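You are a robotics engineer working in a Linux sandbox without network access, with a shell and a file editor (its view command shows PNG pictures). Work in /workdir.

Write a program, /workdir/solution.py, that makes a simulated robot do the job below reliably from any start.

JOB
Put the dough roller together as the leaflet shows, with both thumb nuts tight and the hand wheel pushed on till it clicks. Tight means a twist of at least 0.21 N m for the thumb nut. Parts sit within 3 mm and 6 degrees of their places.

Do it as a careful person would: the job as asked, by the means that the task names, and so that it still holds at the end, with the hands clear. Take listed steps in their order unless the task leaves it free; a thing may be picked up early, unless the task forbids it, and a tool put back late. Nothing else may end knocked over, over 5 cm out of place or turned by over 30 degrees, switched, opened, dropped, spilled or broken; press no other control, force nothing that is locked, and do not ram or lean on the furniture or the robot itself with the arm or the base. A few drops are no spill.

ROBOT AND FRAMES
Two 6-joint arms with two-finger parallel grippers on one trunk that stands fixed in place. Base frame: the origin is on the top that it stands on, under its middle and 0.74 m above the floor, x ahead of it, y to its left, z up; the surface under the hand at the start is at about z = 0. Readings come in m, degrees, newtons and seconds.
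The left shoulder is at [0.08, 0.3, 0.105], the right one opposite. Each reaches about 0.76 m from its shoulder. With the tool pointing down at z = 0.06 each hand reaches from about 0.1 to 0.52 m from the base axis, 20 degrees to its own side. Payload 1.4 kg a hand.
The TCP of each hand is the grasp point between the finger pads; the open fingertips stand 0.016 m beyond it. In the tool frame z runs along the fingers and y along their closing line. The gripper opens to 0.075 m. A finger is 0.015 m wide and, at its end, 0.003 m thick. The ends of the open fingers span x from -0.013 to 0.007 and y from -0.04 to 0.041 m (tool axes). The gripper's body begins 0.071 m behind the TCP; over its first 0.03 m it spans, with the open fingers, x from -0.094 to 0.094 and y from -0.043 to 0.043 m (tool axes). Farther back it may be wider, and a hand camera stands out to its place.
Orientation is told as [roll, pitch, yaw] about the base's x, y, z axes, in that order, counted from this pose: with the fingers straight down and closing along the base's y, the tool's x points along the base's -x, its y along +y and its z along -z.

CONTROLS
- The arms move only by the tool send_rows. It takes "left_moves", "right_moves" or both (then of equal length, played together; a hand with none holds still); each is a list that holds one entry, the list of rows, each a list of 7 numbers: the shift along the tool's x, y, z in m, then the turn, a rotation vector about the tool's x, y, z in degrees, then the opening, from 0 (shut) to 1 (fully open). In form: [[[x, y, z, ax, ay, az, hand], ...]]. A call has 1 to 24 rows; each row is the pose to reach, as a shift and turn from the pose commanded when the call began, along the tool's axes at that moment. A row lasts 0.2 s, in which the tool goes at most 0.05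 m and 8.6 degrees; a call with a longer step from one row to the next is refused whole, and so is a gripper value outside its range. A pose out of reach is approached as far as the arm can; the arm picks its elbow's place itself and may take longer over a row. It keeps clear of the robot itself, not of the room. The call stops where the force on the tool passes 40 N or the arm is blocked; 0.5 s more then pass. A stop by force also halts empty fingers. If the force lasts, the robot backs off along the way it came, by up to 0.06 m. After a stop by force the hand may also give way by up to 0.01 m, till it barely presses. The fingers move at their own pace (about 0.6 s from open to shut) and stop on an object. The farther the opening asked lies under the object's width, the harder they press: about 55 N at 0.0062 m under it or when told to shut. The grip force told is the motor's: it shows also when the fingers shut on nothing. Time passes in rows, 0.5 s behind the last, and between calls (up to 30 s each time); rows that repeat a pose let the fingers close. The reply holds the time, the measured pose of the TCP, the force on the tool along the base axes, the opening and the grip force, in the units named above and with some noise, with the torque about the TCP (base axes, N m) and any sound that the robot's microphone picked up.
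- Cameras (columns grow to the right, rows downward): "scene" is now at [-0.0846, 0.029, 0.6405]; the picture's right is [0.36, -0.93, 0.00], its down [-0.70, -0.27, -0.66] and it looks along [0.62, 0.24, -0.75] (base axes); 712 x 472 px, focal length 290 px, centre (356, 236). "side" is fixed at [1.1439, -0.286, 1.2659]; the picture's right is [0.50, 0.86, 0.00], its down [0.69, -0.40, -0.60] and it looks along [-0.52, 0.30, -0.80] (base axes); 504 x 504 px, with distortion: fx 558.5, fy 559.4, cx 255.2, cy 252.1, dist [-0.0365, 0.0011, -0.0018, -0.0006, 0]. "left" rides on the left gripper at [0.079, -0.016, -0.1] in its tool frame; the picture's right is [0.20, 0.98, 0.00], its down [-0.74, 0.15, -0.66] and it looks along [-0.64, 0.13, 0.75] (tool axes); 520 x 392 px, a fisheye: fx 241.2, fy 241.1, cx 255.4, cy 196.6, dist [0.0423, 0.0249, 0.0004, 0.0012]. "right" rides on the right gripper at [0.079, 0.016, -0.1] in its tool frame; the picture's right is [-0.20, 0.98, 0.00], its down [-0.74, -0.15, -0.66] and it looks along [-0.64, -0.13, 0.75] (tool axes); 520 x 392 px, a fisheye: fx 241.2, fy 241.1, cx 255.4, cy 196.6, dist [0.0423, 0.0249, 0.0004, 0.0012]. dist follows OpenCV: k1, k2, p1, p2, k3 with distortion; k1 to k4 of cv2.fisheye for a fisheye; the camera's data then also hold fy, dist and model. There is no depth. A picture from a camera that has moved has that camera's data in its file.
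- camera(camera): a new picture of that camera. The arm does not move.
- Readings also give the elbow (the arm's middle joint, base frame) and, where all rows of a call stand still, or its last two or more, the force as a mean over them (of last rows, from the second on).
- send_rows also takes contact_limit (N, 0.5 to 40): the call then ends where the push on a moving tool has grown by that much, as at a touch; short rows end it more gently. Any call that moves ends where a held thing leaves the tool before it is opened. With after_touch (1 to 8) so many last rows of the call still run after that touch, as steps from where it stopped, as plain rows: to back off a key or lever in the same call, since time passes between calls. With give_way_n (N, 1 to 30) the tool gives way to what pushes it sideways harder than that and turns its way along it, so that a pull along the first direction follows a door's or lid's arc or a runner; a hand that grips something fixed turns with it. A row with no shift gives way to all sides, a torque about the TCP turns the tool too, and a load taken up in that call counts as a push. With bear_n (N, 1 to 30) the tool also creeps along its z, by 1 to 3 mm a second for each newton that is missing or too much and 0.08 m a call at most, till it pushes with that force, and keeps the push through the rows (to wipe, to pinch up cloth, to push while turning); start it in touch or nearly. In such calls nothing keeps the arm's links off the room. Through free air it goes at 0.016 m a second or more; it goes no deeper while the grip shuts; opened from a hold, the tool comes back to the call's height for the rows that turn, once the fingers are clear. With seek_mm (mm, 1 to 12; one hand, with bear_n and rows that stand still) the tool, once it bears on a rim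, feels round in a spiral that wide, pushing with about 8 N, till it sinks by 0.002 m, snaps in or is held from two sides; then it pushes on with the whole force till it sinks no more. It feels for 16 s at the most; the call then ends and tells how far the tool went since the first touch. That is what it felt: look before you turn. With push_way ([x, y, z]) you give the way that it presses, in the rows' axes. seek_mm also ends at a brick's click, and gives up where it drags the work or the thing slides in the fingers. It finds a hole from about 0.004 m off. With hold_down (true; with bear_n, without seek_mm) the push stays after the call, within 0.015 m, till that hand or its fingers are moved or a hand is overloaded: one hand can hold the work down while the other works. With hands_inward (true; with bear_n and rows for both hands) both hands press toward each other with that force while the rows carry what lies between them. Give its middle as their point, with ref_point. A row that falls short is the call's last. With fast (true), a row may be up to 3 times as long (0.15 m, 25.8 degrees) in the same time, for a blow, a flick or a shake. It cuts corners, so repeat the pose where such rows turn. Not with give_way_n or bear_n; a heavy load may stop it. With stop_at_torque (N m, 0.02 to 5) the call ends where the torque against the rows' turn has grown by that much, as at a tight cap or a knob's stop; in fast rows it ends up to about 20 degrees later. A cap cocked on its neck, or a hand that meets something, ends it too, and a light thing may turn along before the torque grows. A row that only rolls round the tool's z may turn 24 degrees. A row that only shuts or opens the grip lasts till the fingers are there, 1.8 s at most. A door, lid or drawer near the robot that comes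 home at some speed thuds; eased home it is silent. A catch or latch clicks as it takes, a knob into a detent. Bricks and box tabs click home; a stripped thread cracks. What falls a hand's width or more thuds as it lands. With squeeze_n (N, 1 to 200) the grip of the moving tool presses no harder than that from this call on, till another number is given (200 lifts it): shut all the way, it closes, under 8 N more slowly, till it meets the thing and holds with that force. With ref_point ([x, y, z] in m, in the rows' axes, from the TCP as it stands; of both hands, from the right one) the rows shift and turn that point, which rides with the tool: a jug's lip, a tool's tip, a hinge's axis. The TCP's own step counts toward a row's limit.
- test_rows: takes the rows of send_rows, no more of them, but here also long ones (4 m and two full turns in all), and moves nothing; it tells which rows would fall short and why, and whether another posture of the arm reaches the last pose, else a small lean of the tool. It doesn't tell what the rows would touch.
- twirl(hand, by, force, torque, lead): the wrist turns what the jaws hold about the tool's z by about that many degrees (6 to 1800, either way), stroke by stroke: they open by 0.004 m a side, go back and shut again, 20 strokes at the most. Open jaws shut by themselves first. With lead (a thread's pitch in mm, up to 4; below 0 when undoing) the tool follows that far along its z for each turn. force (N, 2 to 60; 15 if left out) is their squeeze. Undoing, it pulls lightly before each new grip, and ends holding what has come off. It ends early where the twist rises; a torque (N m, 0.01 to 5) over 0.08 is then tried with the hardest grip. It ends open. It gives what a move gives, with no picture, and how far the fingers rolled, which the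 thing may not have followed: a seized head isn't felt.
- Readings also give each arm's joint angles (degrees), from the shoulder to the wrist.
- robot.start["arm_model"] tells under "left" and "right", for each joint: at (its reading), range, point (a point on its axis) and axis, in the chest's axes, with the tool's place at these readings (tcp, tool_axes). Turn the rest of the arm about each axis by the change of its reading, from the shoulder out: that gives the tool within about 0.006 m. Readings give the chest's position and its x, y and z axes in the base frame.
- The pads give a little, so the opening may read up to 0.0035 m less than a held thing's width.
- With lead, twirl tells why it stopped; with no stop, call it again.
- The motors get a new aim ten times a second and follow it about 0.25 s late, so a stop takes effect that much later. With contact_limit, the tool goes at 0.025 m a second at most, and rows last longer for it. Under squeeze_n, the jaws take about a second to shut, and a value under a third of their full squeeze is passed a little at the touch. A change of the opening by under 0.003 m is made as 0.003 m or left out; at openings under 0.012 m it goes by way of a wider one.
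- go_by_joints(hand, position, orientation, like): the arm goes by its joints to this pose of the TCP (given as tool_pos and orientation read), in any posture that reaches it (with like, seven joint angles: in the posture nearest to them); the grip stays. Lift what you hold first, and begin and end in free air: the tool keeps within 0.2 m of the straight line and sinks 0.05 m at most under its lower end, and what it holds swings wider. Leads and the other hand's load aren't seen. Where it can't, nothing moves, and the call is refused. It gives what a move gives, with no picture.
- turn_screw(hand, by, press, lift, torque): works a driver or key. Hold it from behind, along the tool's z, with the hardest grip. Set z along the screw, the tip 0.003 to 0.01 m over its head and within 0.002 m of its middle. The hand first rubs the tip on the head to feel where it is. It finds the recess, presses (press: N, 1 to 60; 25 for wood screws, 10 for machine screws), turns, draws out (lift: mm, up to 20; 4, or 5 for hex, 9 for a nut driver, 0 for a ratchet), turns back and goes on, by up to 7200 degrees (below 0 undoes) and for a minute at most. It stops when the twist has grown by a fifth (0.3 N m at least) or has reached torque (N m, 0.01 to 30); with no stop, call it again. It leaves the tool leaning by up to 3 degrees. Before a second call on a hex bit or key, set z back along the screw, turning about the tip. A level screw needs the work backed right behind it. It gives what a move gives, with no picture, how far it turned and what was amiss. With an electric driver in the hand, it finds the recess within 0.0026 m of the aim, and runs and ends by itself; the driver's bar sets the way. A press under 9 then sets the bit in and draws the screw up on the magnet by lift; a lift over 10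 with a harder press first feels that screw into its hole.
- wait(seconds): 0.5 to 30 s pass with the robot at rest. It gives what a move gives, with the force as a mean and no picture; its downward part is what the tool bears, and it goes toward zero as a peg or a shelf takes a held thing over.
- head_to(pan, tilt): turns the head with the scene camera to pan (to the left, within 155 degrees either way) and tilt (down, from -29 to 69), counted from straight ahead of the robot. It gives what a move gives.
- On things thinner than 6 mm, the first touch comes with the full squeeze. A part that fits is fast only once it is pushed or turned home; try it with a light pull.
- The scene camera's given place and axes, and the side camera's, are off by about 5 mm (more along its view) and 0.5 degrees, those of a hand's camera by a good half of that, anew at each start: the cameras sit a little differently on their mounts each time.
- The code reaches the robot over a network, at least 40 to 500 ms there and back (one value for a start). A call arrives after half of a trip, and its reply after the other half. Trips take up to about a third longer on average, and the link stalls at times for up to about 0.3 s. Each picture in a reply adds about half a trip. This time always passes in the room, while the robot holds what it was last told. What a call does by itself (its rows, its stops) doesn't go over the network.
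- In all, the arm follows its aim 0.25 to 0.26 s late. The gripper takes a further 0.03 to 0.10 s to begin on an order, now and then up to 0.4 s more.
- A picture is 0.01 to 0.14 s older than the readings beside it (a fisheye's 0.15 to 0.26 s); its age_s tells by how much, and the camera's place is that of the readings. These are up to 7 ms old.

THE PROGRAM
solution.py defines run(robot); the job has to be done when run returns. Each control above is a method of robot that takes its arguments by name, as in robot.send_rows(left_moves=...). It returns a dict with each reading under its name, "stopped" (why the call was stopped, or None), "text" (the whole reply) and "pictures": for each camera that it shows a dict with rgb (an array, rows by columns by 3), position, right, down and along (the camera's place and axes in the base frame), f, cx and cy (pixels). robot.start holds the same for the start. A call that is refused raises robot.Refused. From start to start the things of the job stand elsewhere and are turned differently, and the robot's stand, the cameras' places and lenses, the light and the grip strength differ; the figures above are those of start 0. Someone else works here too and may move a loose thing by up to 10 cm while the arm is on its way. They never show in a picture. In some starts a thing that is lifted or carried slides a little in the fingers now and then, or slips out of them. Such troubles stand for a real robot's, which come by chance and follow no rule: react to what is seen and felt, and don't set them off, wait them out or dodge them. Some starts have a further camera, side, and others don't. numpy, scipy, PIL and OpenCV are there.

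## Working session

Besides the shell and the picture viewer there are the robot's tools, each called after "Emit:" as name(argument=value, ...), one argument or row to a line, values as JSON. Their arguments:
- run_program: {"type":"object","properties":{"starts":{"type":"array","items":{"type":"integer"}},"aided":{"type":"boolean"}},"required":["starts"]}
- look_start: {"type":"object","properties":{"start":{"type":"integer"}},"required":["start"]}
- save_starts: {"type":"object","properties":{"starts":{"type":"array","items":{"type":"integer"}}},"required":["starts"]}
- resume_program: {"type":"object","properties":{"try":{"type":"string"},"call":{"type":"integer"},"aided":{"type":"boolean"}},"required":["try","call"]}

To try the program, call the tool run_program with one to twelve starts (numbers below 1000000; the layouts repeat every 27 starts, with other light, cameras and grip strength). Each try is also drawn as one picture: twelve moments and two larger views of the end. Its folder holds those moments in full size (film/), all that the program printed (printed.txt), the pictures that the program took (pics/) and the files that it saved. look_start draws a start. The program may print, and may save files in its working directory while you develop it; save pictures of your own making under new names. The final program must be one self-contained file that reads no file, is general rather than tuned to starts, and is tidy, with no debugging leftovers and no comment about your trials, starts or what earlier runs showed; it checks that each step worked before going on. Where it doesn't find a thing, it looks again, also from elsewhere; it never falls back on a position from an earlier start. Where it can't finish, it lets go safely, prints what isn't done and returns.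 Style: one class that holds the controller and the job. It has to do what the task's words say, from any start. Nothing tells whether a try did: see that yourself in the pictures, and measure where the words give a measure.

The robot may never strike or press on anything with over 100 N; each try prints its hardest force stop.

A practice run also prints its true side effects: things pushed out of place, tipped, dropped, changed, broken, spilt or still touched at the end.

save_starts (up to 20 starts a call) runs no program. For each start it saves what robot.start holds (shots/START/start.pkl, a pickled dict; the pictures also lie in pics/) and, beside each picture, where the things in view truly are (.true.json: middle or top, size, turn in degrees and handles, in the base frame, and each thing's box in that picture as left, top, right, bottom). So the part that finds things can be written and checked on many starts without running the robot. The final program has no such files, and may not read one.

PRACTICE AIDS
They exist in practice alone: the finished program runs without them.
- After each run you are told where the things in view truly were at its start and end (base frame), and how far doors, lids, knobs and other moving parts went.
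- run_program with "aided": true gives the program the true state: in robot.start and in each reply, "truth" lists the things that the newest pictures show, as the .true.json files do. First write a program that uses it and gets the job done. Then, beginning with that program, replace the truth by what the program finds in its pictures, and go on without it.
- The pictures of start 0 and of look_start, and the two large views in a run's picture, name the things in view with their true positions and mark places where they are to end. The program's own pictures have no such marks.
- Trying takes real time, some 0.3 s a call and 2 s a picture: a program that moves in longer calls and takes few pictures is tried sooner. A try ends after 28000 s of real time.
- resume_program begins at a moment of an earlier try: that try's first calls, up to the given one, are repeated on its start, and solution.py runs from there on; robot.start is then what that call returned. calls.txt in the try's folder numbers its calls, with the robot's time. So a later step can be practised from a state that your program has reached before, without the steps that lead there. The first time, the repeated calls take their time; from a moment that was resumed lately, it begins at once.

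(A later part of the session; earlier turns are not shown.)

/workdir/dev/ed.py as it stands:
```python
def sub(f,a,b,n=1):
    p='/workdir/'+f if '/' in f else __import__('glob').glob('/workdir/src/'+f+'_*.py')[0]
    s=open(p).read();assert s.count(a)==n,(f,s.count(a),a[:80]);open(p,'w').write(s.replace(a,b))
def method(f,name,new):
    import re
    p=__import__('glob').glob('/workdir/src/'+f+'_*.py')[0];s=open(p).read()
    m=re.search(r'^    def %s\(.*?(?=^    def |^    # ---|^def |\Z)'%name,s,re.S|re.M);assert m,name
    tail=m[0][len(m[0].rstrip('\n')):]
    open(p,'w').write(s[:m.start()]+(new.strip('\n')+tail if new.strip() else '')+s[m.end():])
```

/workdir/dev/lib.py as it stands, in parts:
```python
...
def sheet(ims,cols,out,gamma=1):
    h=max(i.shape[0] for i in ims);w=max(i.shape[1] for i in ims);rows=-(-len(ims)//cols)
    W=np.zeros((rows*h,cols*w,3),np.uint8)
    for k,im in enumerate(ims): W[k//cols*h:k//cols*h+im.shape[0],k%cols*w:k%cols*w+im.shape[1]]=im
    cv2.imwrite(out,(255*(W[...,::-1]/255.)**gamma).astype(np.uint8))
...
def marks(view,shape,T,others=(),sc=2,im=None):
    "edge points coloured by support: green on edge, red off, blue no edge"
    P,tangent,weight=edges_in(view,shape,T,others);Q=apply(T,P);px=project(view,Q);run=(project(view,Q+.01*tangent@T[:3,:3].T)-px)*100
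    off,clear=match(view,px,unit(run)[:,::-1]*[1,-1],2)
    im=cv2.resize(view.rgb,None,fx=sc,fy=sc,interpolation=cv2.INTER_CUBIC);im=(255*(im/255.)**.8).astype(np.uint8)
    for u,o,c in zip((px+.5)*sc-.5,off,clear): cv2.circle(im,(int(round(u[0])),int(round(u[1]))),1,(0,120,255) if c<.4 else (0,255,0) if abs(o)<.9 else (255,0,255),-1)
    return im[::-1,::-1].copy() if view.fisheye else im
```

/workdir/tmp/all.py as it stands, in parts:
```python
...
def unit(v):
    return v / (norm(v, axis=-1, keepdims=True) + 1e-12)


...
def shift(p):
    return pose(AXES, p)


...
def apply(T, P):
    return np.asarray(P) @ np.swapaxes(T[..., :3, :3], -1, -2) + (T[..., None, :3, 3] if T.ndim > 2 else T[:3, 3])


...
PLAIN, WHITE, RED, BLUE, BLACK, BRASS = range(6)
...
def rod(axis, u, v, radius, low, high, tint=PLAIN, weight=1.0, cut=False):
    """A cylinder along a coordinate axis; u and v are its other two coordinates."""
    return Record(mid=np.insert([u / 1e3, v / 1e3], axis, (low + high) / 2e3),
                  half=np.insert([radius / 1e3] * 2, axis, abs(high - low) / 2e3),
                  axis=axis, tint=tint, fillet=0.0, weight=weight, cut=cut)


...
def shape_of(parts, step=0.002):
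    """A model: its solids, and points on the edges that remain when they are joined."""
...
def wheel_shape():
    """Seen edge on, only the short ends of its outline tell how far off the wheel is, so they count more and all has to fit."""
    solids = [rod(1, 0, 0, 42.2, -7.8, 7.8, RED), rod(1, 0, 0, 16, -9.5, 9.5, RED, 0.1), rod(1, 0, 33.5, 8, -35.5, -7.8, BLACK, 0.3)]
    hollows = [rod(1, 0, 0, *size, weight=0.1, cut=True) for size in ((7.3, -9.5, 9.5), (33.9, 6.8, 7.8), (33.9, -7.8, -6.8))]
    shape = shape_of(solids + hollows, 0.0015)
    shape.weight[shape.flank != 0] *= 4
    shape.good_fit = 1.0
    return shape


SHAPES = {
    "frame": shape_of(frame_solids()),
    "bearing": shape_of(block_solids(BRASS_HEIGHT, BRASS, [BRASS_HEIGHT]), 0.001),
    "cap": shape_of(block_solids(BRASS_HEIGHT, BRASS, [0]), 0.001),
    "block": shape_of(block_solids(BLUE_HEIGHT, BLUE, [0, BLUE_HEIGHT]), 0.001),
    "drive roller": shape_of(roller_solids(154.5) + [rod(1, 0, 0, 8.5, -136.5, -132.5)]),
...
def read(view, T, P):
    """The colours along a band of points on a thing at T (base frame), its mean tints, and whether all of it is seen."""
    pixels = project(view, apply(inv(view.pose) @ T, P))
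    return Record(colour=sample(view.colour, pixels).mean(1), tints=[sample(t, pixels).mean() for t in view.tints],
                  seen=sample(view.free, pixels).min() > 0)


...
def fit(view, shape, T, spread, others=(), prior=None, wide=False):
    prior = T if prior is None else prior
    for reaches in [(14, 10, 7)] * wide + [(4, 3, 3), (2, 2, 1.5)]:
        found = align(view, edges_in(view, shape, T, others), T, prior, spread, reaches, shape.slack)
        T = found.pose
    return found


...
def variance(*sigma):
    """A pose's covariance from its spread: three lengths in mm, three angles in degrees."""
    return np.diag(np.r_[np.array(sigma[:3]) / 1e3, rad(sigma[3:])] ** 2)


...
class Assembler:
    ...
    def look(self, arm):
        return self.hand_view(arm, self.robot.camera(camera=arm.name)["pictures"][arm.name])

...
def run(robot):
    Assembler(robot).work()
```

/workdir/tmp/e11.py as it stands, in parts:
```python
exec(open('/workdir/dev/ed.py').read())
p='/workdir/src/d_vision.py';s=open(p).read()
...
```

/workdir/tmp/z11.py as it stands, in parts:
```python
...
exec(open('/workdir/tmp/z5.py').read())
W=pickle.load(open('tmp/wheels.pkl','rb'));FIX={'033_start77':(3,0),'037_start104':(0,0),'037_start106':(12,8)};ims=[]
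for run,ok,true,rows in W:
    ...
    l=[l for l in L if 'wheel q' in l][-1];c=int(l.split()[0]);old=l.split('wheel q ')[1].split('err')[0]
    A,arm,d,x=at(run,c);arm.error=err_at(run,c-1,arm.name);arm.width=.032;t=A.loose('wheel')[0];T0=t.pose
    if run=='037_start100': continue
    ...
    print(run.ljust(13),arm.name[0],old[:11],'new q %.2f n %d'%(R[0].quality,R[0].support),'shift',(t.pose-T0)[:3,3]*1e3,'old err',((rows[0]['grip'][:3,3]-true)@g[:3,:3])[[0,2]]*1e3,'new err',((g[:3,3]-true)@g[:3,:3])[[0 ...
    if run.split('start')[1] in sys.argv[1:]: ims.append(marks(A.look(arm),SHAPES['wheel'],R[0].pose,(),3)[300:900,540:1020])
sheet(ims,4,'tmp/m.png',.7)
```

View /workdir/tmp/m.png

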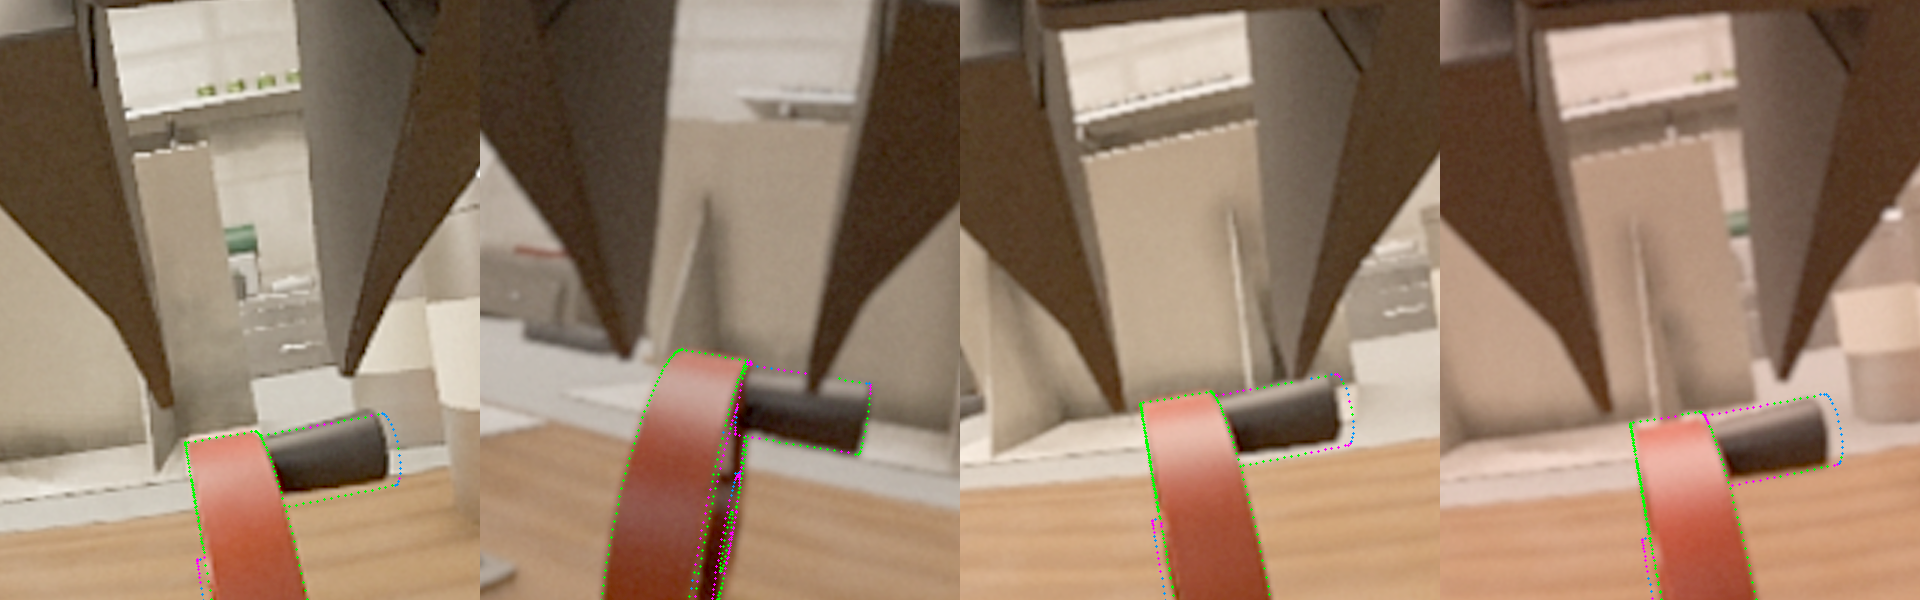

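```bash
cd /workdir; cat tmp/z9.py; cat > tmp/z12.py <<'E'
import sys,re,io,contextlib
src=open('/workdir/tmp/z11.py').read()
head,body=src.split("W=pickle.load",1)
exec(head)
import itertools
def mk(kw,kend,hw,ew):
    solids = [rod(1, 0, 0, 42.2, -hw, hw, RED), rod(1, 0, 0, 16, -9.5, 9.5, RED, 0.1), rod(1, 0, 33.5, 8, kend, -hw, BLACK, kw)]
    hollows = [rod(1, 0, 0, *size, weight=0.1, cut=True) for size in ((7.3, -9.5, 9.5), (33.9, hw-1, hw), (33.9, -hw, 1-hw))]
    shape = shape_of(solids + hollows, 0.0015)
    shape.weight[shape.flank != 0] *= 4
    shape.weight[(shape.flank == 0)&(shape.P[:,1]<-.03)] = ew
    shape.good_fit = 1.0
    return shape
for a in eval(sys.argv[1]):
    SHAPES['wheel']=mk(*a)
    o=io.StringIO()
    with contextlib.redirect_stdout(o): exec(("W=pickle.load"+body).replace("sheet(ims,4,'tmp/m.png',.7)",""))
    e=np.array([np.array(l.split('new err [')[1].strip(']').split(),float) for l in o.getvalue().splitlines()])
    print(a,'mean',e.mean(0),'sd',e.std(0),np.sort(e[:,0])[[0,1,2,3,-2,-1]],flush=True)
E
python3 tmp/z12.py "[(.3,-35.5,7.8,.3),(.3,-35.5,7.8,1),(.3,-35.5,7.8,2),(.5,-35.5,7.8,2),(.3,-35.5,8,1),(.3,-35.5,8,2),(.3,-35.5,8.2,1)]"
```

```text
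__name__='x'
exec(open('/workdir/tmp/z8.py').read())
FIX={'033_start77':(3,0),'037_start104':(0,0),'037_start106':(12,8)}
for k,(run,ok,true,rows) in enumerate(W):
    for r in rows[:3]: prep(r)
    if run in FIX: W[k]=(run,ok,rows[0]['grip'][:3,3]+np.array([FIX[run][0],0,FIX[run][1]])/1e3@rows[1]['tool'][:3,:3],rows)
def seek2(view, shape, expected, spread, others=(),cw=.5,bar=.8,n=11,wide=1):
    random, root, best = np.random.default_rng(0), np.linalg.cholesky(spread), Record(quality=-1,merit=-1)
    for k in range(n):
        if k == 1: start = climb(view, shape, expected[None], 4 * spread)[0]
        else: start = expected if k < 3 else best.pose @ twist(1.5 * root @ random.normal(size=6))
        found = fit(view, shape, start, spread, others, expected, wide=k > 1 and k%wide==0)
        d = gap(np.eye(4), inv(expected) @ found.pose)
        found.quality -= 0.2 - 8 / (40 + d @ np.linalg.solve(spread, d))
        found.merit=found.quality+cw*agreement(view,shape,found.pose[None],.0015)[0]
        best = max(best, found, key=lambda f: f.merit)
        if best.quality > bar - 0.165*k/n: break
    return best
def test(tag,sh,sig,**kw):
    rng=np.random.default_rng(1);E=[];Q=[];t0=time.time()
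    for run,ok,true,rows in W:
        for n in range(3):
            grip=rows[0]['grip']
            if n: grip=pose(grip[:3,:3],true+rng.normal(size=3)*[.006,0,.006])
            for r in rows[:3]:
                m=r['mount'];carry=adjoint(inv(grip))
                f=seek2(r['close'],sh,inv(m)@grip,carry@variance(*sig)@carry.T,r['others'],**kw)
                if f.quality>.53: grip=m@f.pose
            E.append([*(r['tool'][:3,:3]@(grip[:3,3]-true))[[0,2]]*1e3,r['side'],int(run.split('start')[1])]);Q.append(f.quality)
    E=np.array(E);d=norm(E[:,:2],axis=1)
    print(tag.ljust(28),'L',np.median(E[E[:,2]>0,:2],0),'R',np.median(E[E[:,2]<0,:2],0),'>3:',(d>3).sum(),'>5:',(d>5).sum(),'of',len(d),'q %.2f %.2f'%(np.median(Q),np.min(Q)),sorted(set(E[d>4,3].astype(int).tolist())),'%.0fs'%(time.time()-t0),flush=True)
for a in sys.argv[1:]: eval('test(%r,%s)'%(a,a))
(0.3, -35.5, 7.8, 0.3) mean [-0.6 -0.2] sd [3.2 0.8] [-11.4 -10.7  -7.6  -2.8   2.1   2.6]
(0.3, -35.5, 7.8, 1) mean [-0.8 -0.1] sd [3.6 0.9] [-11.3 -10.7 -10.1  -7.4   2.1   2.6]
(0.3, -35.5, 7.8, 2) mean [-0.1 -0.2] sd [2.6 0.8] [-11.3  -7.5  -2.8  -2.3   2.1   2.6]
(0.5, -35.5, 7.8, 2) mean [ 0.2 -0.2] sd [2.3 0.7] [-11.4  -2.6  -2.2  -0.6   2.1   2.6]
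(0.3, -35.5, 8, 1) mean [ 0.2 -0.2] sd [2.3 0.8] [-11.3  -2.4  -2.2  -1.    2.1   2.8]
(0.3, -35.5, 8, 2) mean [ 0.2 -0.3] sd [2.3 0.7] [-11.3  -2.7  -2.2  -0.6   2.1   2.8]
(0.3, -35.5, 8.2, 1) mean [ 0.4 -0.3] sd [1.9 0.6] [-8.4 -2.3 -1.4 -0.8  2.7  2.8]
```

```bash
cd /workdir; cat > tmp/z13.py <<'E'
src=open('/workdir/tmp/z11.py').read()
src=src.replace("    if run.split('start')[1] in sys.argv[1:]: ims.append(marks(A.look(arm),SHAPES['wheel'],R[0].pose,(),3)[300:900,540:1020])",
"""    v=A.look(arm);P=R[0].pose;d=unit(apply(P,[-.03,0,.03]))
    for s in (0,.004,.008,.012,.016):
        f=fit(v,SHAPES['wheel'],shift(s*d)@P,variance(.5,2,2,1,1,3));print('   ',s,round(f.quality,2),(f.pose-P)[:3,3]@d*1e3)
        if s in(0,.012): ims.append(marks(v,SHAPES['wheel'],f.pose,(),4)[760:1560,720:1320])""").replace("for run,ok,true,rows in W:","for run,ok,true,rows in [w for w in W if w[0].split('start')[1] in sys.argv[1:]]:")
exec(src)
E
python3 tmp/z13.py 106 87
```

```text
037_start106  r 0.80 n 133  new q 0.86 n 243 shift [-10.7   1.6   0.1] old err [-14.1  -2.7] new err [-11.4   1.4]
    0 0.86 -0.050313318088100016
    0.004 0.87 3.424598321211125
    0.008 0.7 7.5755006878231175
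    0.012 0.71 11.44148473825035
    0.016 0.57 15.815356702899855
037_start87   r 0.78 n 222  new q 0.76 n 220 shift [-11.    3.7   0.5] old err [-6.5  1.8] new err [-10.7   2. ]
    0 0.77 -0.11128628030774593
    0.004 0.76 4.012795390568645
    0.008 0.73 8.035457907443485
    0.012 0.73 11.83280716399298
    0.016 0.69 15.65307480758446
```

View /workdir/tmp/m.png

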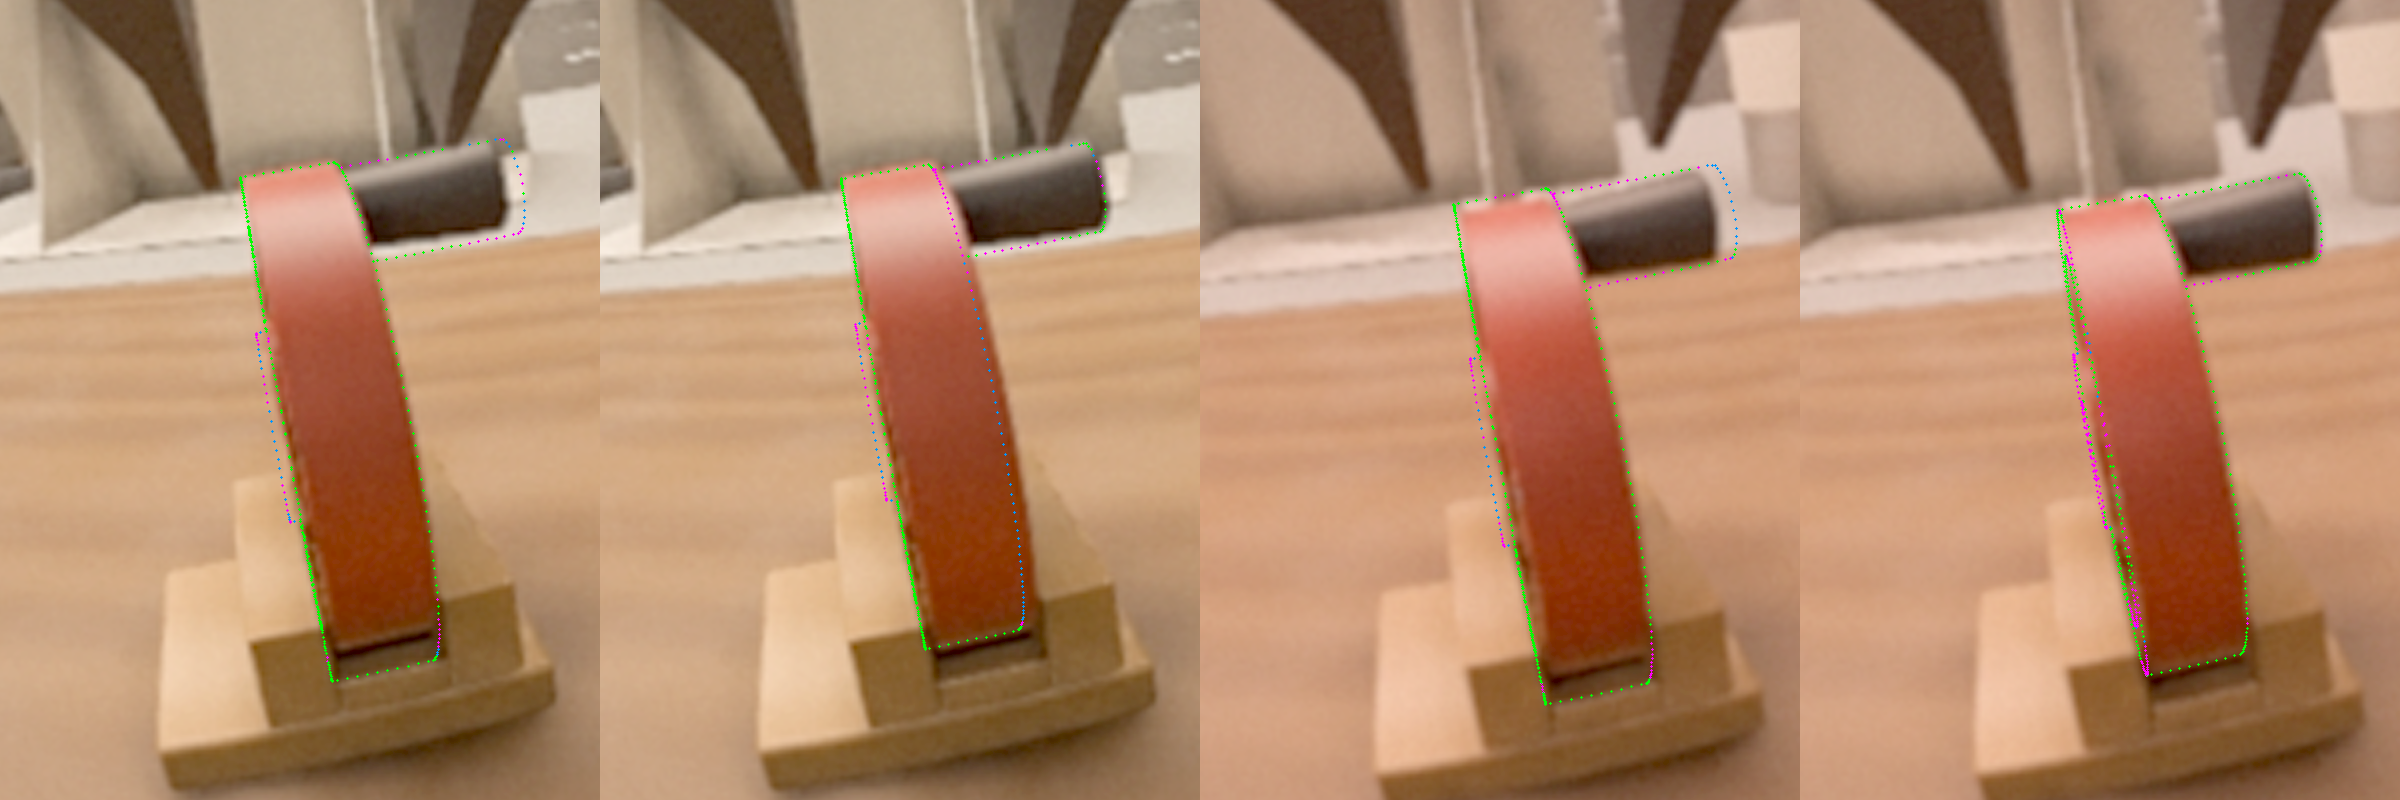

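```bash
cd /workdir; cat > tmp/z14.py <<'E'
import sys,re,io,contextlib
src=open('/workdir/tmp/z12.py').read().split("for a in eval")[0]
exec(src)
# robustness under perturbed priors
body=body.replace("for run,ok,true,rows in W:","rng=np.random.default_rng(3)\nfor run,ok,true,rows in [w for w in W for _ in range(3)]:").replace("T0=t.pose","T0=t.pose=shift(rng.normal(size=3)*[.004,.004,0])@t.pose")
for a in eval(sys.argv[1]):
    SHAPES['wheel']=mk(*a)
    o=io.StringIO()
    with contextlib.redirect_stdout(o): exec(("W=pickle.load"+body).replace("sheet(ims,4,'tmp/m.png',.7)",""))
    L=o.getvalue().splitlines()
    e=np.array([np.array(l.split('new err [')[1].strip(']').split(),float) for l in L])
    print(a,'mean',e.mean(0),'sd',e.std(0),(abs(e[:,0])>5).sum(),'of',len(e),[l.split()[0][9:] for l,x in zip(L,e) if abs(x[0])>5],'minq',min(float(l.split('new q ')[1][:4]) for l in L),flush=True)
E
python3 tmp/z14.py "[(.3,-35.5,7.8,.3),(.5,-35.5,8,2),(.5,-35.5,8.1,4)]" & python3 tmp/z14.py "[(.3,-35.2,8.1,3),(.5,-35.2,8.2,3),(.3,-35.2,8,5)]"; wait
```

```text
(0.3, -35.2, 8.1, 3) mean [ 0.4 -0.3] sd [1.2 0.7] 0 of 99 [] minq 0.7
(0.3, -35.5, 7.8, 0.3) mean [-0.7 -0.2] sd [3.7 0.8] 10 of 99 ['67', '64', '76', '76', '76', '106', '106', '106', '87', '87'] minq 0.64
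(0.5, -35.2, 8.2, 3) mean [ 0.3 -0.3] sd [1.6 0.8] 1 of 99 ['64'] minq 0.53
(0.5, -35.5, 8, 2) mean [ 0.4 -0.3] sd [1.9 0.7] 2 of 99 ['106', '106'] minq 0.67
(0.5, -35.5, 8.1, 4) mean [ 0.6 -0.3] sd [1.1 0.7] 0 of 99 [] minq 0.69
(0.3, -35.2, 8, 5) mean [ 0.4 -0.3] sd [1.3 0.7] 0 of 99 [] minq 0.73
```

```bash
cd /workdir; cat > tmp/e1.py <<'E'
exec(open('dev/ed.py').read())
sub('c','''    solids = [rod(1, 0, 0, 42.2, -7.8, 7.8, RED), rod(1, 0, 0, 16, -9.5, 9.5, RED, 0.1), rod(1, 0, 33.5, 8, -35.5, -7.8, BLACK, 0.3)]
    hollows = [rod(1, 0, 0, *size, weight=0.1, cut=True) for size in ((7.3, -9.5, 9.5), (33.9, 6.8, 7.8), (33.9, -7.8, -6.8))]
    shape = shape_of(solids + hollows, 0.0015)
    shape.weight[shape.flank != 0] *= 4
''','''    solids = [rod(1, 0, 0, 42.2, -8, 8, RED), rod(1, 0, 0, 16, -9.5, 9.5, RED, 0.1), rod(1, 0, 33.5, 8, -35.3, -8, BLACK, 0.3)]
    hollows = [rod(1, 0, 0, *size, weight=0.1, cut=True) for size in ((7.3, -9.5, 9.5), (33.9, 7, 8), (33.9, -8, -7))]
    shape = shape_of(solids + hollows, 0.0015)
    shape.weight[shape.flank != 0] *= 4
    shape.weight[shape.P[:, 1] < -0.035] = 4
''')
E
python3 tmp/e1.py; sed -n 1,30p tmp/z8.py | cut -c1-220; python3 tmp/z9.py "SHAPES['wheel'],(4,.5,4,.5,4,.5),cw=0,bar=1.0" & python3 tmp/z14.py "[(.3,-35.3,8,4)]"; wait
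```

```text
exec(open('/workdir/dev/fake.py').read())
np.set_printoptions(precision=1)
W=pickle.load(open('tmp/wheels.pkl','rb'))
def prep(r):
    v=view_of(picture(r['pic']));m=r['mount'];hide_hand(v,r['side'],.0158,m);v.pose=r['tool']@m;v.tints=tints_of(v)
    r['close']=Record(**vars(v)|{"free":v.whole,"sees":lambda P:past_fingers(apply(m,P),m[:3,3],.0158)})
    r['others']=[(SHAPES[k],inv(v.pose)@T) for k,T in r['obst']]
def wheel(flank=1,cuts=1,knob=37,R=42,hw=8,kw=.3,hub=9,rec=7,hubr=16):
    s=shape_of([rod(1, 0, 0, R, -hw, hw, RED), rod(1, 0, 0, hubr, -hub, hub, RED,cuts), rod(1, 0, 0, 7.3, -hub, hub, weight=cuts,cut=True),
                       rod(1, 0, 33.5, 8, -knob, -hw, BLACK, kw)] + [rod(1, 0, 0, 33.9, s * rec, s * hw, weight=cuts,cut=True) for s in (-1, 1)], 0.0015)
    s.weight[s.flank!=0]*=flank;return s
if __name__=='__main__':
  ims=[]
  for run,ok,true,rows in W:
    if run.split('start')[1] not in sys.argv[1:]: continue
    r=rows[1];prep(r);m=r['mount'];g=rows[0]['grip'];sh=wheel(4,.1,35.5);carry=adjoint(inv(g));res=[]
    for dx,dz in product(range(-15,16,3),repeat=2):
        f=fit(r['close'],sh,inv(m)@shift([dx/1e3,0,dz/1e3])@g,carry@variance(4,.5,4,.5,4,.5)@carry.T,r['others'])
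        res.append((f.quality,agreement(r['close'],sh,f.pose[None],.002)[0],((r['tool']@m@f.pose)-(r['tool']@g))[[0,2],3]*1e3,f.pose))
    res.sort(key=lambda x:-x[0]);keep=[]
    for x in res:
        if all(norm(x[2]-k[2])>2 for k in keep): keep.append(x)
    print(run,'true',(r['tool'][:3,:3]@(true-g[:3,3]))[[0,2]]*1e3,' '.join('%.2f/%.2f(%.0f,%.0f)'%(q,c,*d) for q,c,d,_ in keep[:7]))
    ims.append(marks(r['close'],sh,keep[0][3],r['others'],4)[560:1240,880:1360])
  sheet(ims,4,'tmp/m.png',.7)
(0.3, -35.3, 8, 4) mean [ 0.6 -0.3] sd [1.1 0.7] 0 of 99 [] minq 0.72
SHAPES['wheel'],(4,.5,4,.5,4,.5),cw=0,bar=1.0 L [-0.4  0.3] R [1.1 0.5] >3: 10 >5: 0 of 102 q 0.89 0.63 [68, 75] 48s
```

```bash
cd /workdir; cat tmp/z3.py | cut -c1-250; (time python3 tmp/z3.py runs/033_* > tmp/o1.txt) 2>&1 | grep real & python3 tmp/z3.py runs/037_* > tmp/o2.txt; wait; cut -c1-200 tmp/o1.txt tmp/o2.txt
```

```text
exec(open('/workdir/dev/drops.py').read())
for run in sys.argv[1:]:
    run=run.split('/')[-1]
    f=sorted(glob.glob(f'runs/{run}/s0*bearing.pkl'))[0];A,_=state(f);old=A.things;A.things=[];A.fixtures=A.fixtures[:2];pics=shots_of(run);t0=time.time()
    for c in pics:
        if c<=int(f.split('/')[-1][1:5]):
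            arm,v=view_at(A,run,c,pics)
            if not arm: A.find_leaflet(v);A.find_tins(v)
            A.survey(v)
    d=[min([norm((t.pose-o.pose)[:3,3]) for t in A.things if t.kind==o.kind]+[9]) for o in old]
    print([(o.kind,(o.pose[:2,3]*1e3).round()) for o,x in zip(old,d) if x>.02],end=" ");print(run,len(old),len(A.things),'max d %.1f'%(max(d)*1e3),'%.0fs'%(time.time()-t0),flush=True)
real	0m51.337s
[] 033_start60 14 14 max d 4.4 6s
[] 033_start63 14 14 max d 2.7 5s
[('cap', array([613.,  40.]))] 033_start64 14 13 max d 326.3 6s
[] 033_start65 14 14 max d 2.6 5s
[] 033_start69 14 14 max d 2.9 4s
[] 033_start70 14 14 max d 3.6 4s
[] 033_start71 14 14 max d 5.0 3s
[] 033_start72 14 14 max d 3.3 3s
[] 033_start74 14 14 max d 1.9 4s
[] 033_start75 14 14 max d 1.5 3s
[] 033_start76 14 14 max d 5.2 4s
[] 033_start77 14 14 max d 3.2 4s
[] 037_start100 14 14 max d 4.6 8s
[] 037_start104 14 14 max d 2.5 4s
[] 037_start106 14 14 max d 4.3 4s
[] 037_start107 14 14 max d 4.3 4s
[] 037_start115 14 14 max d 0.8 6s
[] 037_start134 14 14 max d 2.9 4s
[] 037_start87 14 14 max d 2.5 3s
[] 037_start89 14 14 max d 1.6 4s
[] 037_start91 14 14 max d 0.2 4s
[] 037_start94 14 14 max d 4.3 4s
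[] 037_start96 14 14 max d 2.5 3s
[] 037_start98 14 14 max d 5.6 3s
```

```bash
cd /workdir; cat dev/harness.py; grep -n "inspect" runs/037_start106/log.txt | tail -4 | cut -c1-200; cat dev/log.sh
```

```text
# ================= dev harness
import pickle, base64, time, traceback, functools
np.set_printoptions(suppress=True, linewidth=200, precision=2)
MMDEG = np.array([1e3] * 3 + [180 / np.pi] * 3)
LOG = Record(calls=0, depth=0, view=None, drawn=[], t0=time.time(), parts=0, A=None, extra=None, texts=[], fits=[], plays=False, screwing=False, file=open('log.txt', 'w'))
COLS = [(0, 255, 0), (0, 255, 255), (255, 0, 255), (255, 255, 0)]


def say(*a):
    print("%4d" % LOG.calls + "  " * LOG.depth, *a, flush=True, file=LOG.file)
    if a[0] in ("END", "LOST", "STOPPED", "TEXT", "tighten", "HUNT", "PUSH"):
        print("%4d" % LOG.calls, *a, flush=True)


class Counted:
    def __init__(self, robot):
        self.r, self.start, self.Refused = robot, robot.start, robot.Refused

    def __getattr__(self, name):
        def call(**k):
            out = getattr(self.r, name)(**k)
            LOG.calls += 1
            if out.get("clock", 0) > CAP:
                raise KeyboardInterrupt
            if out.get("stopped"):
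                say("STOPPED", name, out["stopped"])
            if "out of reach" in out.get("text", ""):
                say("REACH", [l for l in out["text"].splitlines() if "out of reach" in l])
            for l in out.get("text", "").splitlines():
                if l.strip() and "joints allow" not in l and "out of reach" not in l and not l.startswith(("clock", "left_", "right_", "chest", "head pan", "stops so far", "hardest press")) and name != "camera" and not l.startswith("stopped"):
                    say("TEXT", name, l[:200])
                    LOG.texts.append(l)
            return out
        return call


def overlay(view, shape, T, col):
    if LOG.view is not view.rgb:
        LOG.view, LOG.im = view.rgb, cv2.resize(view.rgb, None, fx=2, fy=2, interpolation=cv2.INTER_CUBIC)
    P = edges_in(view, shape, T)[0]
    if len(P):
        for u in (project(view, apply(T, P)) + .5) * 2 - .5:
            cv2.circle(LOG.im, (int(round(u[0])), int(round(u[1]))), 0, COLS[col], -1)
    cv2.imwrite("o%04d.jpg" % LOG.calls, (LOG.im[::-1, ::-1] if view.fisheye else LOG.im)[..., ::-1], [1, 88])


def traced(name, before=None, after=None):
    f = getattr(Assembler, name)

    def g(self, *a, **k):
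        memo = before(self, *a, **k) if before else None
        LOG.depth += 1
        try:
            out = f(self, *a, **k)
        finally:
            LOG.depth -= 1
        if after:
            after(self, out, memo, *a, **k)
        return out
    setattr(Assembler, name, g)


def dump(A, tag):
    kinds = {id(s): k for k, s in SHAPES.items()}
    d = {k: v for k, v in vars(A).items() if k not in ("robot", "reply", "fixtures", "get_ready", "built")}
    d["fixtures"] = [(kinds.get(id(s)) or s, T) for s, T in A.fixtures]
    pickle.dump((LOG.calls, d, LOG.extra), open("s%04d_%s.pkl" % (LOG.calls, tag.replace(" ", "")), "wb"))


_fit = fit
def fit(*a, **k):
    LOG.fit = _fit(*a, **k)
    LOG.fits = LOG.fits[-30:] + [LOG.fit]
    return LOG.fit


_seek = seek
def seek(*a, **k):
    LOG.fit = _seek(*a, **k)
    return LOG.fit


def force(A, arm):
    return "F %s w %.1f" % (np.round(A.reply[arm.name + "_ft_force"], 0), arm.width * 1e3)


def a_sight(A, out, memo, arm, view, shape, T, doubt, enough):
    kind = next((k for k, s in SHAPES.items() if s is shape), "built")
    say("sight", arm.name, kind, "q %.2f n %d" % (LOG.fit.quality, LOG.fit.support), None if out is None else gap(T, out) * MMDEG,
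        "err", np.degrees(arm.error[:6]), arm.error[6:8] * 1e3, arm.error[8:] * MMDEG)
    overlay(view, shape, inv(view.pose) @ (T if out is None else out), 2 * (out is None))


def a_held(A, out, memo, arm, view):
    say("held", "q %.2f n %d" % (LOG.fit.quality, LOG.fit.support), gap(memo, arm.held.grip) * MMDEG)
    overlay(Record(**vars(view) | {"free": view.whole}), SHAPES[arm.held.kind], inv(arm.mount) @ arm.held.grip, 1)


DATA, DOWN4 = [], pose(DOWN)
def a_play(A, out, memo, arm, *a, **k):
    DATA.append((LOG.calls, arm.side, arm.held and arm.held.kind, arm.held and arm.held.grip, memo, arm.q, arm.aim, A.reply[arm.name + "_ft_force"], A.reply[arm.name + "_torque"]))
    if LOG.plays:
        say("step", "yaw %.1f" % np.degrees(yaw_of(A.tool(arm) @ DOWN4)), force(A, arm), A.reply[arm.name + "_grip_force"], A.reply[arm.name + "_torque"], np.degrees(arm.aim - arm.q))
traced("play", lambda A, arm, *a, **k: arm.q, a_play)


def a_follow(A, out, memo, arm, path, *a, **k):
    if VERBOSE:
        say("follow", arm.name, len(path), "moved", np.degrees(path[-1] - memo), "miss", np.degrees(arm.q - path[-1]), force(A, arm))


def b_part(A, kind, seat):
    LOG.extra = None
    dump(A, kind)
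    if LOG.parts >= PARTS:
        raise KeyboardInterrupt
    LOG.parts += 1
    say("=====", kind, seat[:3, 3] * 1e3, "clock", A.reply["clock"], "real %.0f" % (time.time() - LOG.t0))


def b_pick(A, p):
    say("pick", p.arm.name, p.thing.kind, "at", p.thing.pose[:3, 3] * 1e3, "yaw %.0f" % np.degrees(yaw_of(p.thing.pose)), "merit %.2f" % p.merit,
        "z", p.grasp[:3, 2], "up", p.thing.pose[2, :3], "stop", None if p.last else (p.goal[:2, 3], p.goal[2, :3]))


def b_put(A, arm, seat):
    LOG.extra = (arm.name, seat)
    dump(A, "put")
    say("put_in")


def a_down(A, out, memo, arm, seat):
    say("let_down", out, "at", gap(A.frame @ seat, A.tool(arm) @ arm.held.grip) * MMDEG if arm.held else None, force(A, arm))


traced("sight", None, a_sight)
traced("sight_held", lambda A, arm, view: arm.held.grip, a_held)
traced("follow", lambda A, arm, *a, **k: arm.q, a_follow)
traced("fit_part", b_part)
traced("pick", b_pick, lambda A, out, m, p: say("picked", out, force(A, p.arm)))
traced("put_in", b_put, lambda A, out, m, *a: say("put", out))
def b_inspect(A, *a):
    LOG.fits = []
def a_inspect(A, out, memo, arm, thing, seat, heights, *a):
    fits = LOG.fits[-len(heights):]
    best = max(fits, key=lambda f: f.quality + 0.1 * (f is fits[0]))
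    say("inspect", thing.kind, "q", np.array([f.quality for f in fits]), "n %d" % best.support, None if out is None else gap(seat, out) * MMDEG)
    overlay(LOG.last, SHAPES[thing.kind], best.pose, 1)
traced("inspect", b_inspect, a_inspect)
traced("hand_view", None, lambda A, out, *a: setattr(LOG, "last", out))
traced("wiggle", lambda A, arm, seat, h: say("wiggle from", gap(A.frame @ seat, A.tool(arm) @ arm.held.grip) * MMDEG, force(A, arm)))
traced("check", None, lambda A, out, m, *a: say("check", out))
traced("shove", lambda A, t, r: say("shove", t.pose[:2, 3] * 1e3), lambda A, out, m, *a: say("pulled", out))
traced("travel", None, lambda A, out, m, arm, goal: out or say("TRAVEL FAILED", np.degrees(goal), np.degrees(arm.q)))
traced("put_down", lambda A, *a: say("put_down"))
traced("let_go", lambda A, *a: say("let_go"))
traced("let_down", lambda A, arm, seat: say("let_down from", gap(A.frame @ seat, A.tool(arm) @ arm.held.grip) * MMDEG), a_down)
traced("trim", lambda A, arm, T, point, *a: gap(A.tool(arm) @ shift(point), T @ shift(point)) * MMDEG,
       lambda A, out, m, arm, T, point, *a: say("trim", out, m, "->", gap(A.tool(arm) @ shift(point), T @ shift(point)) * MMDEG))
traced("route", None, lambda A, out, m, arm, goal: say("route", arm.name, len(out), "to", np.degrees(goal).round(0)))
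traced("survey", lambda A, *a, **k: len(A.things), lambda A, out, n, *a, **k: n != len(A.things) and say("known", " ".join("%s(%d,%d)" % (t.kind[:5], *t.pose[:2, 3] * 1e3) for t in A.things)))
traced("search", lambda A, kinds: say("search", kinds[:2]), lambda A, out, m, kinds: say("missing", {k: A.missing([k]) for k in kinds if A.missing([k])}))
traced("find_tins", None, lambda A, *a: say("tins", [(T[:2, 3] * 1e3).round() for s, T in A.fixtures if s is SHAPES["tin"]]))
traced("mind_grip", lambda A, arm: arm.held and arm.width < arm.held.width - GRIP_PLAY and say("LOST", arm.held.kind, "w %.1f" % (arm.width * 1e3), "at", A.tool(arm)[:3, 3] * 1e3))
traced("look_at", lambda A, t: say("look_at", t.kind, t.pose[:3, 3] * 1e3))
traced("hunt", lambda A, t: say("HUNT", t.kind, t.pose[:3, 3] * 1e3))
traced("push", lambda A, t, p, f: say("PUSH", t.kind, p * 1e3))
traced("confirm", None, lambda A, out, m, arm, t: say("confirm", out, t.kind, t.sure, t.pose[:3, 3] * 1e3, "up", t.pose[2, :3]))
traced("choose", lambda A, *a: time.process_time(), lambda A, out, m, *a: say("chose merit %.1f reach %.1f in %.1f s" % (out.merit, out.reach, time.process_time() - m)))
traced("stroke", None, lambda A, out, m, arm, nut: say("stroke", arm.name, len(out) * STROKE_STEP, out[0][:3, 2] if len(out) else None))
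traced("tighten", lambda A, *a: (dump(A, "tighten"), setattr(LOG, "plays", True)), lambda A, out, m, *a: (say("tighten", out), setattr(LOG, "plays", False)))
traced("press", lambda A, arm, f: A.tool(arm), lambda A, out, m, arm, f: say("press", f, "moved", gap(m, A.tool(arm)) * MMDEG, A.snapped))
traced("relax", lambda A, arm: LOG.screwing and say("turned", force(A, arm), A.reply[arm.name + "_grip_force"], A.reply[arm.name + "_torque"], np.degrees(arm.aim - arm.q)))
traced("screw", lambda A, *a: (dump(A, "screw"), setattr(LOG, "screwing", True)), lambda A, *a: setattr(LOG, "screwing", False))
traced("push_on", lambda A, *a: dump(A, "push"))

_fit_part, _screw, _push = Assembler.fit_part, Assembler.screw, Assembler.push_on
SEEN = {}
def d_fit_part(A, kind, seat):
    n = SEEN[kind] = SEEN.get(kind, -1) + 1
    done = [t for t in A.fitted if t.kind == kind]
    if n < len(done):
        return done[n]
    if A.only is None or kind.split()[0] in A.only:
        return _fit_part(A, kind, seat)
    return Record(pose=shift(-5 * Z), done=True)
def d_after(f):
    def g(A, thing, seat):
        global TWIST
        if thing is not None and not getattr(thing, "done", False):
            if A.only and "strip" in A.only and SEEN["nut"] == 1:
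                TWIST = 1.2
            f(A, thing, seat)
            thing.done = True
    return g
Assembler.fit_part, Assembler.screw, Assembler.push_on = d_fit_part, d_after(_screw), d_after(_push)


def run(robot):
    A = LOG.A = Assembler(Counted(robot))
    A.only = None
    if ONLY and "left_tool_pos" in robot.start:
        here = np.r_[robot.start["left_tool_pos"], robot.start["right_tool_pos"]]
        key = min(ONLY, key=lambda k: norm(here - k))
        A.only = ONLY[key] if norm(here - key) < 0.002 else None
        say("only", A.only)
    try:
        if RESUME:
            LOG.calls, d, extra = pickle.loads(base64.b64decode(RESUME))
            d["fixtures"] = [(SHAPES[s] if isinstance(s, str) else s, T) for s, T in d["fixtures"]]
            vars(A).update(d)
            A.get_ready = lambda: None
            if "left_tool_pos" in robot.start:
                A.take(robot.start)
            else:
                A.take(A.robot.wait(seconds=0.5))
            script(A, extra)
        else:
            A.work()
    except KeyboardInterrupt:
        say("dev stop")
    except Exception:
        traceback.print_exc(file=__import__("sys").stdout)
    LOG.extra = None
    dump(A, "end")
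    pickle.dump(DATA, open("data.pkl", "wb"))
    say("END fitted", len(A.fitted), "clock", A.reply["clock"], "real %.0f" % (time.time() - LOG.t0))


def script(A, extra):
    if extra:
        arm = next(a for a in A.arms if a.name == extra[0])
        thing = arm.held
        A.put_in(arm, extra[1]) and A.check(arm, thing, extra[1], 0.55)
    A.work()
883: 938     inspect wheel q [0.33 0.52 0.43 0.25] n 192 None
888: 943     inspect wheel q [0.28 0.48 0.14 0.12] n 164 None
893: 948     inspect wheel q [0.12 0.76 0.07 0.03] n 126 [-1.32 -4.83 -0.66  5.23  0.05 -0.05]
906: 966     inspect wheel q [0.92 0.09 0.07 0.12] n 70 [-0.07  0.92 -0.15  0.05 -0.47 -0.28]
#!/bin/bash
# log.sh run [from] [to] [width]
grep -v "joints allow\|stops so far\|clock: " /workdir/runs/$1/log.txt | sed 's/ err \[.*//; s/  */ /g' | awk -v a=${2:-0} -v b=${3:-99999} '($1+0>=a && $1+0<=b) || $1+0==0' | cut -c1-${4:-190}
```

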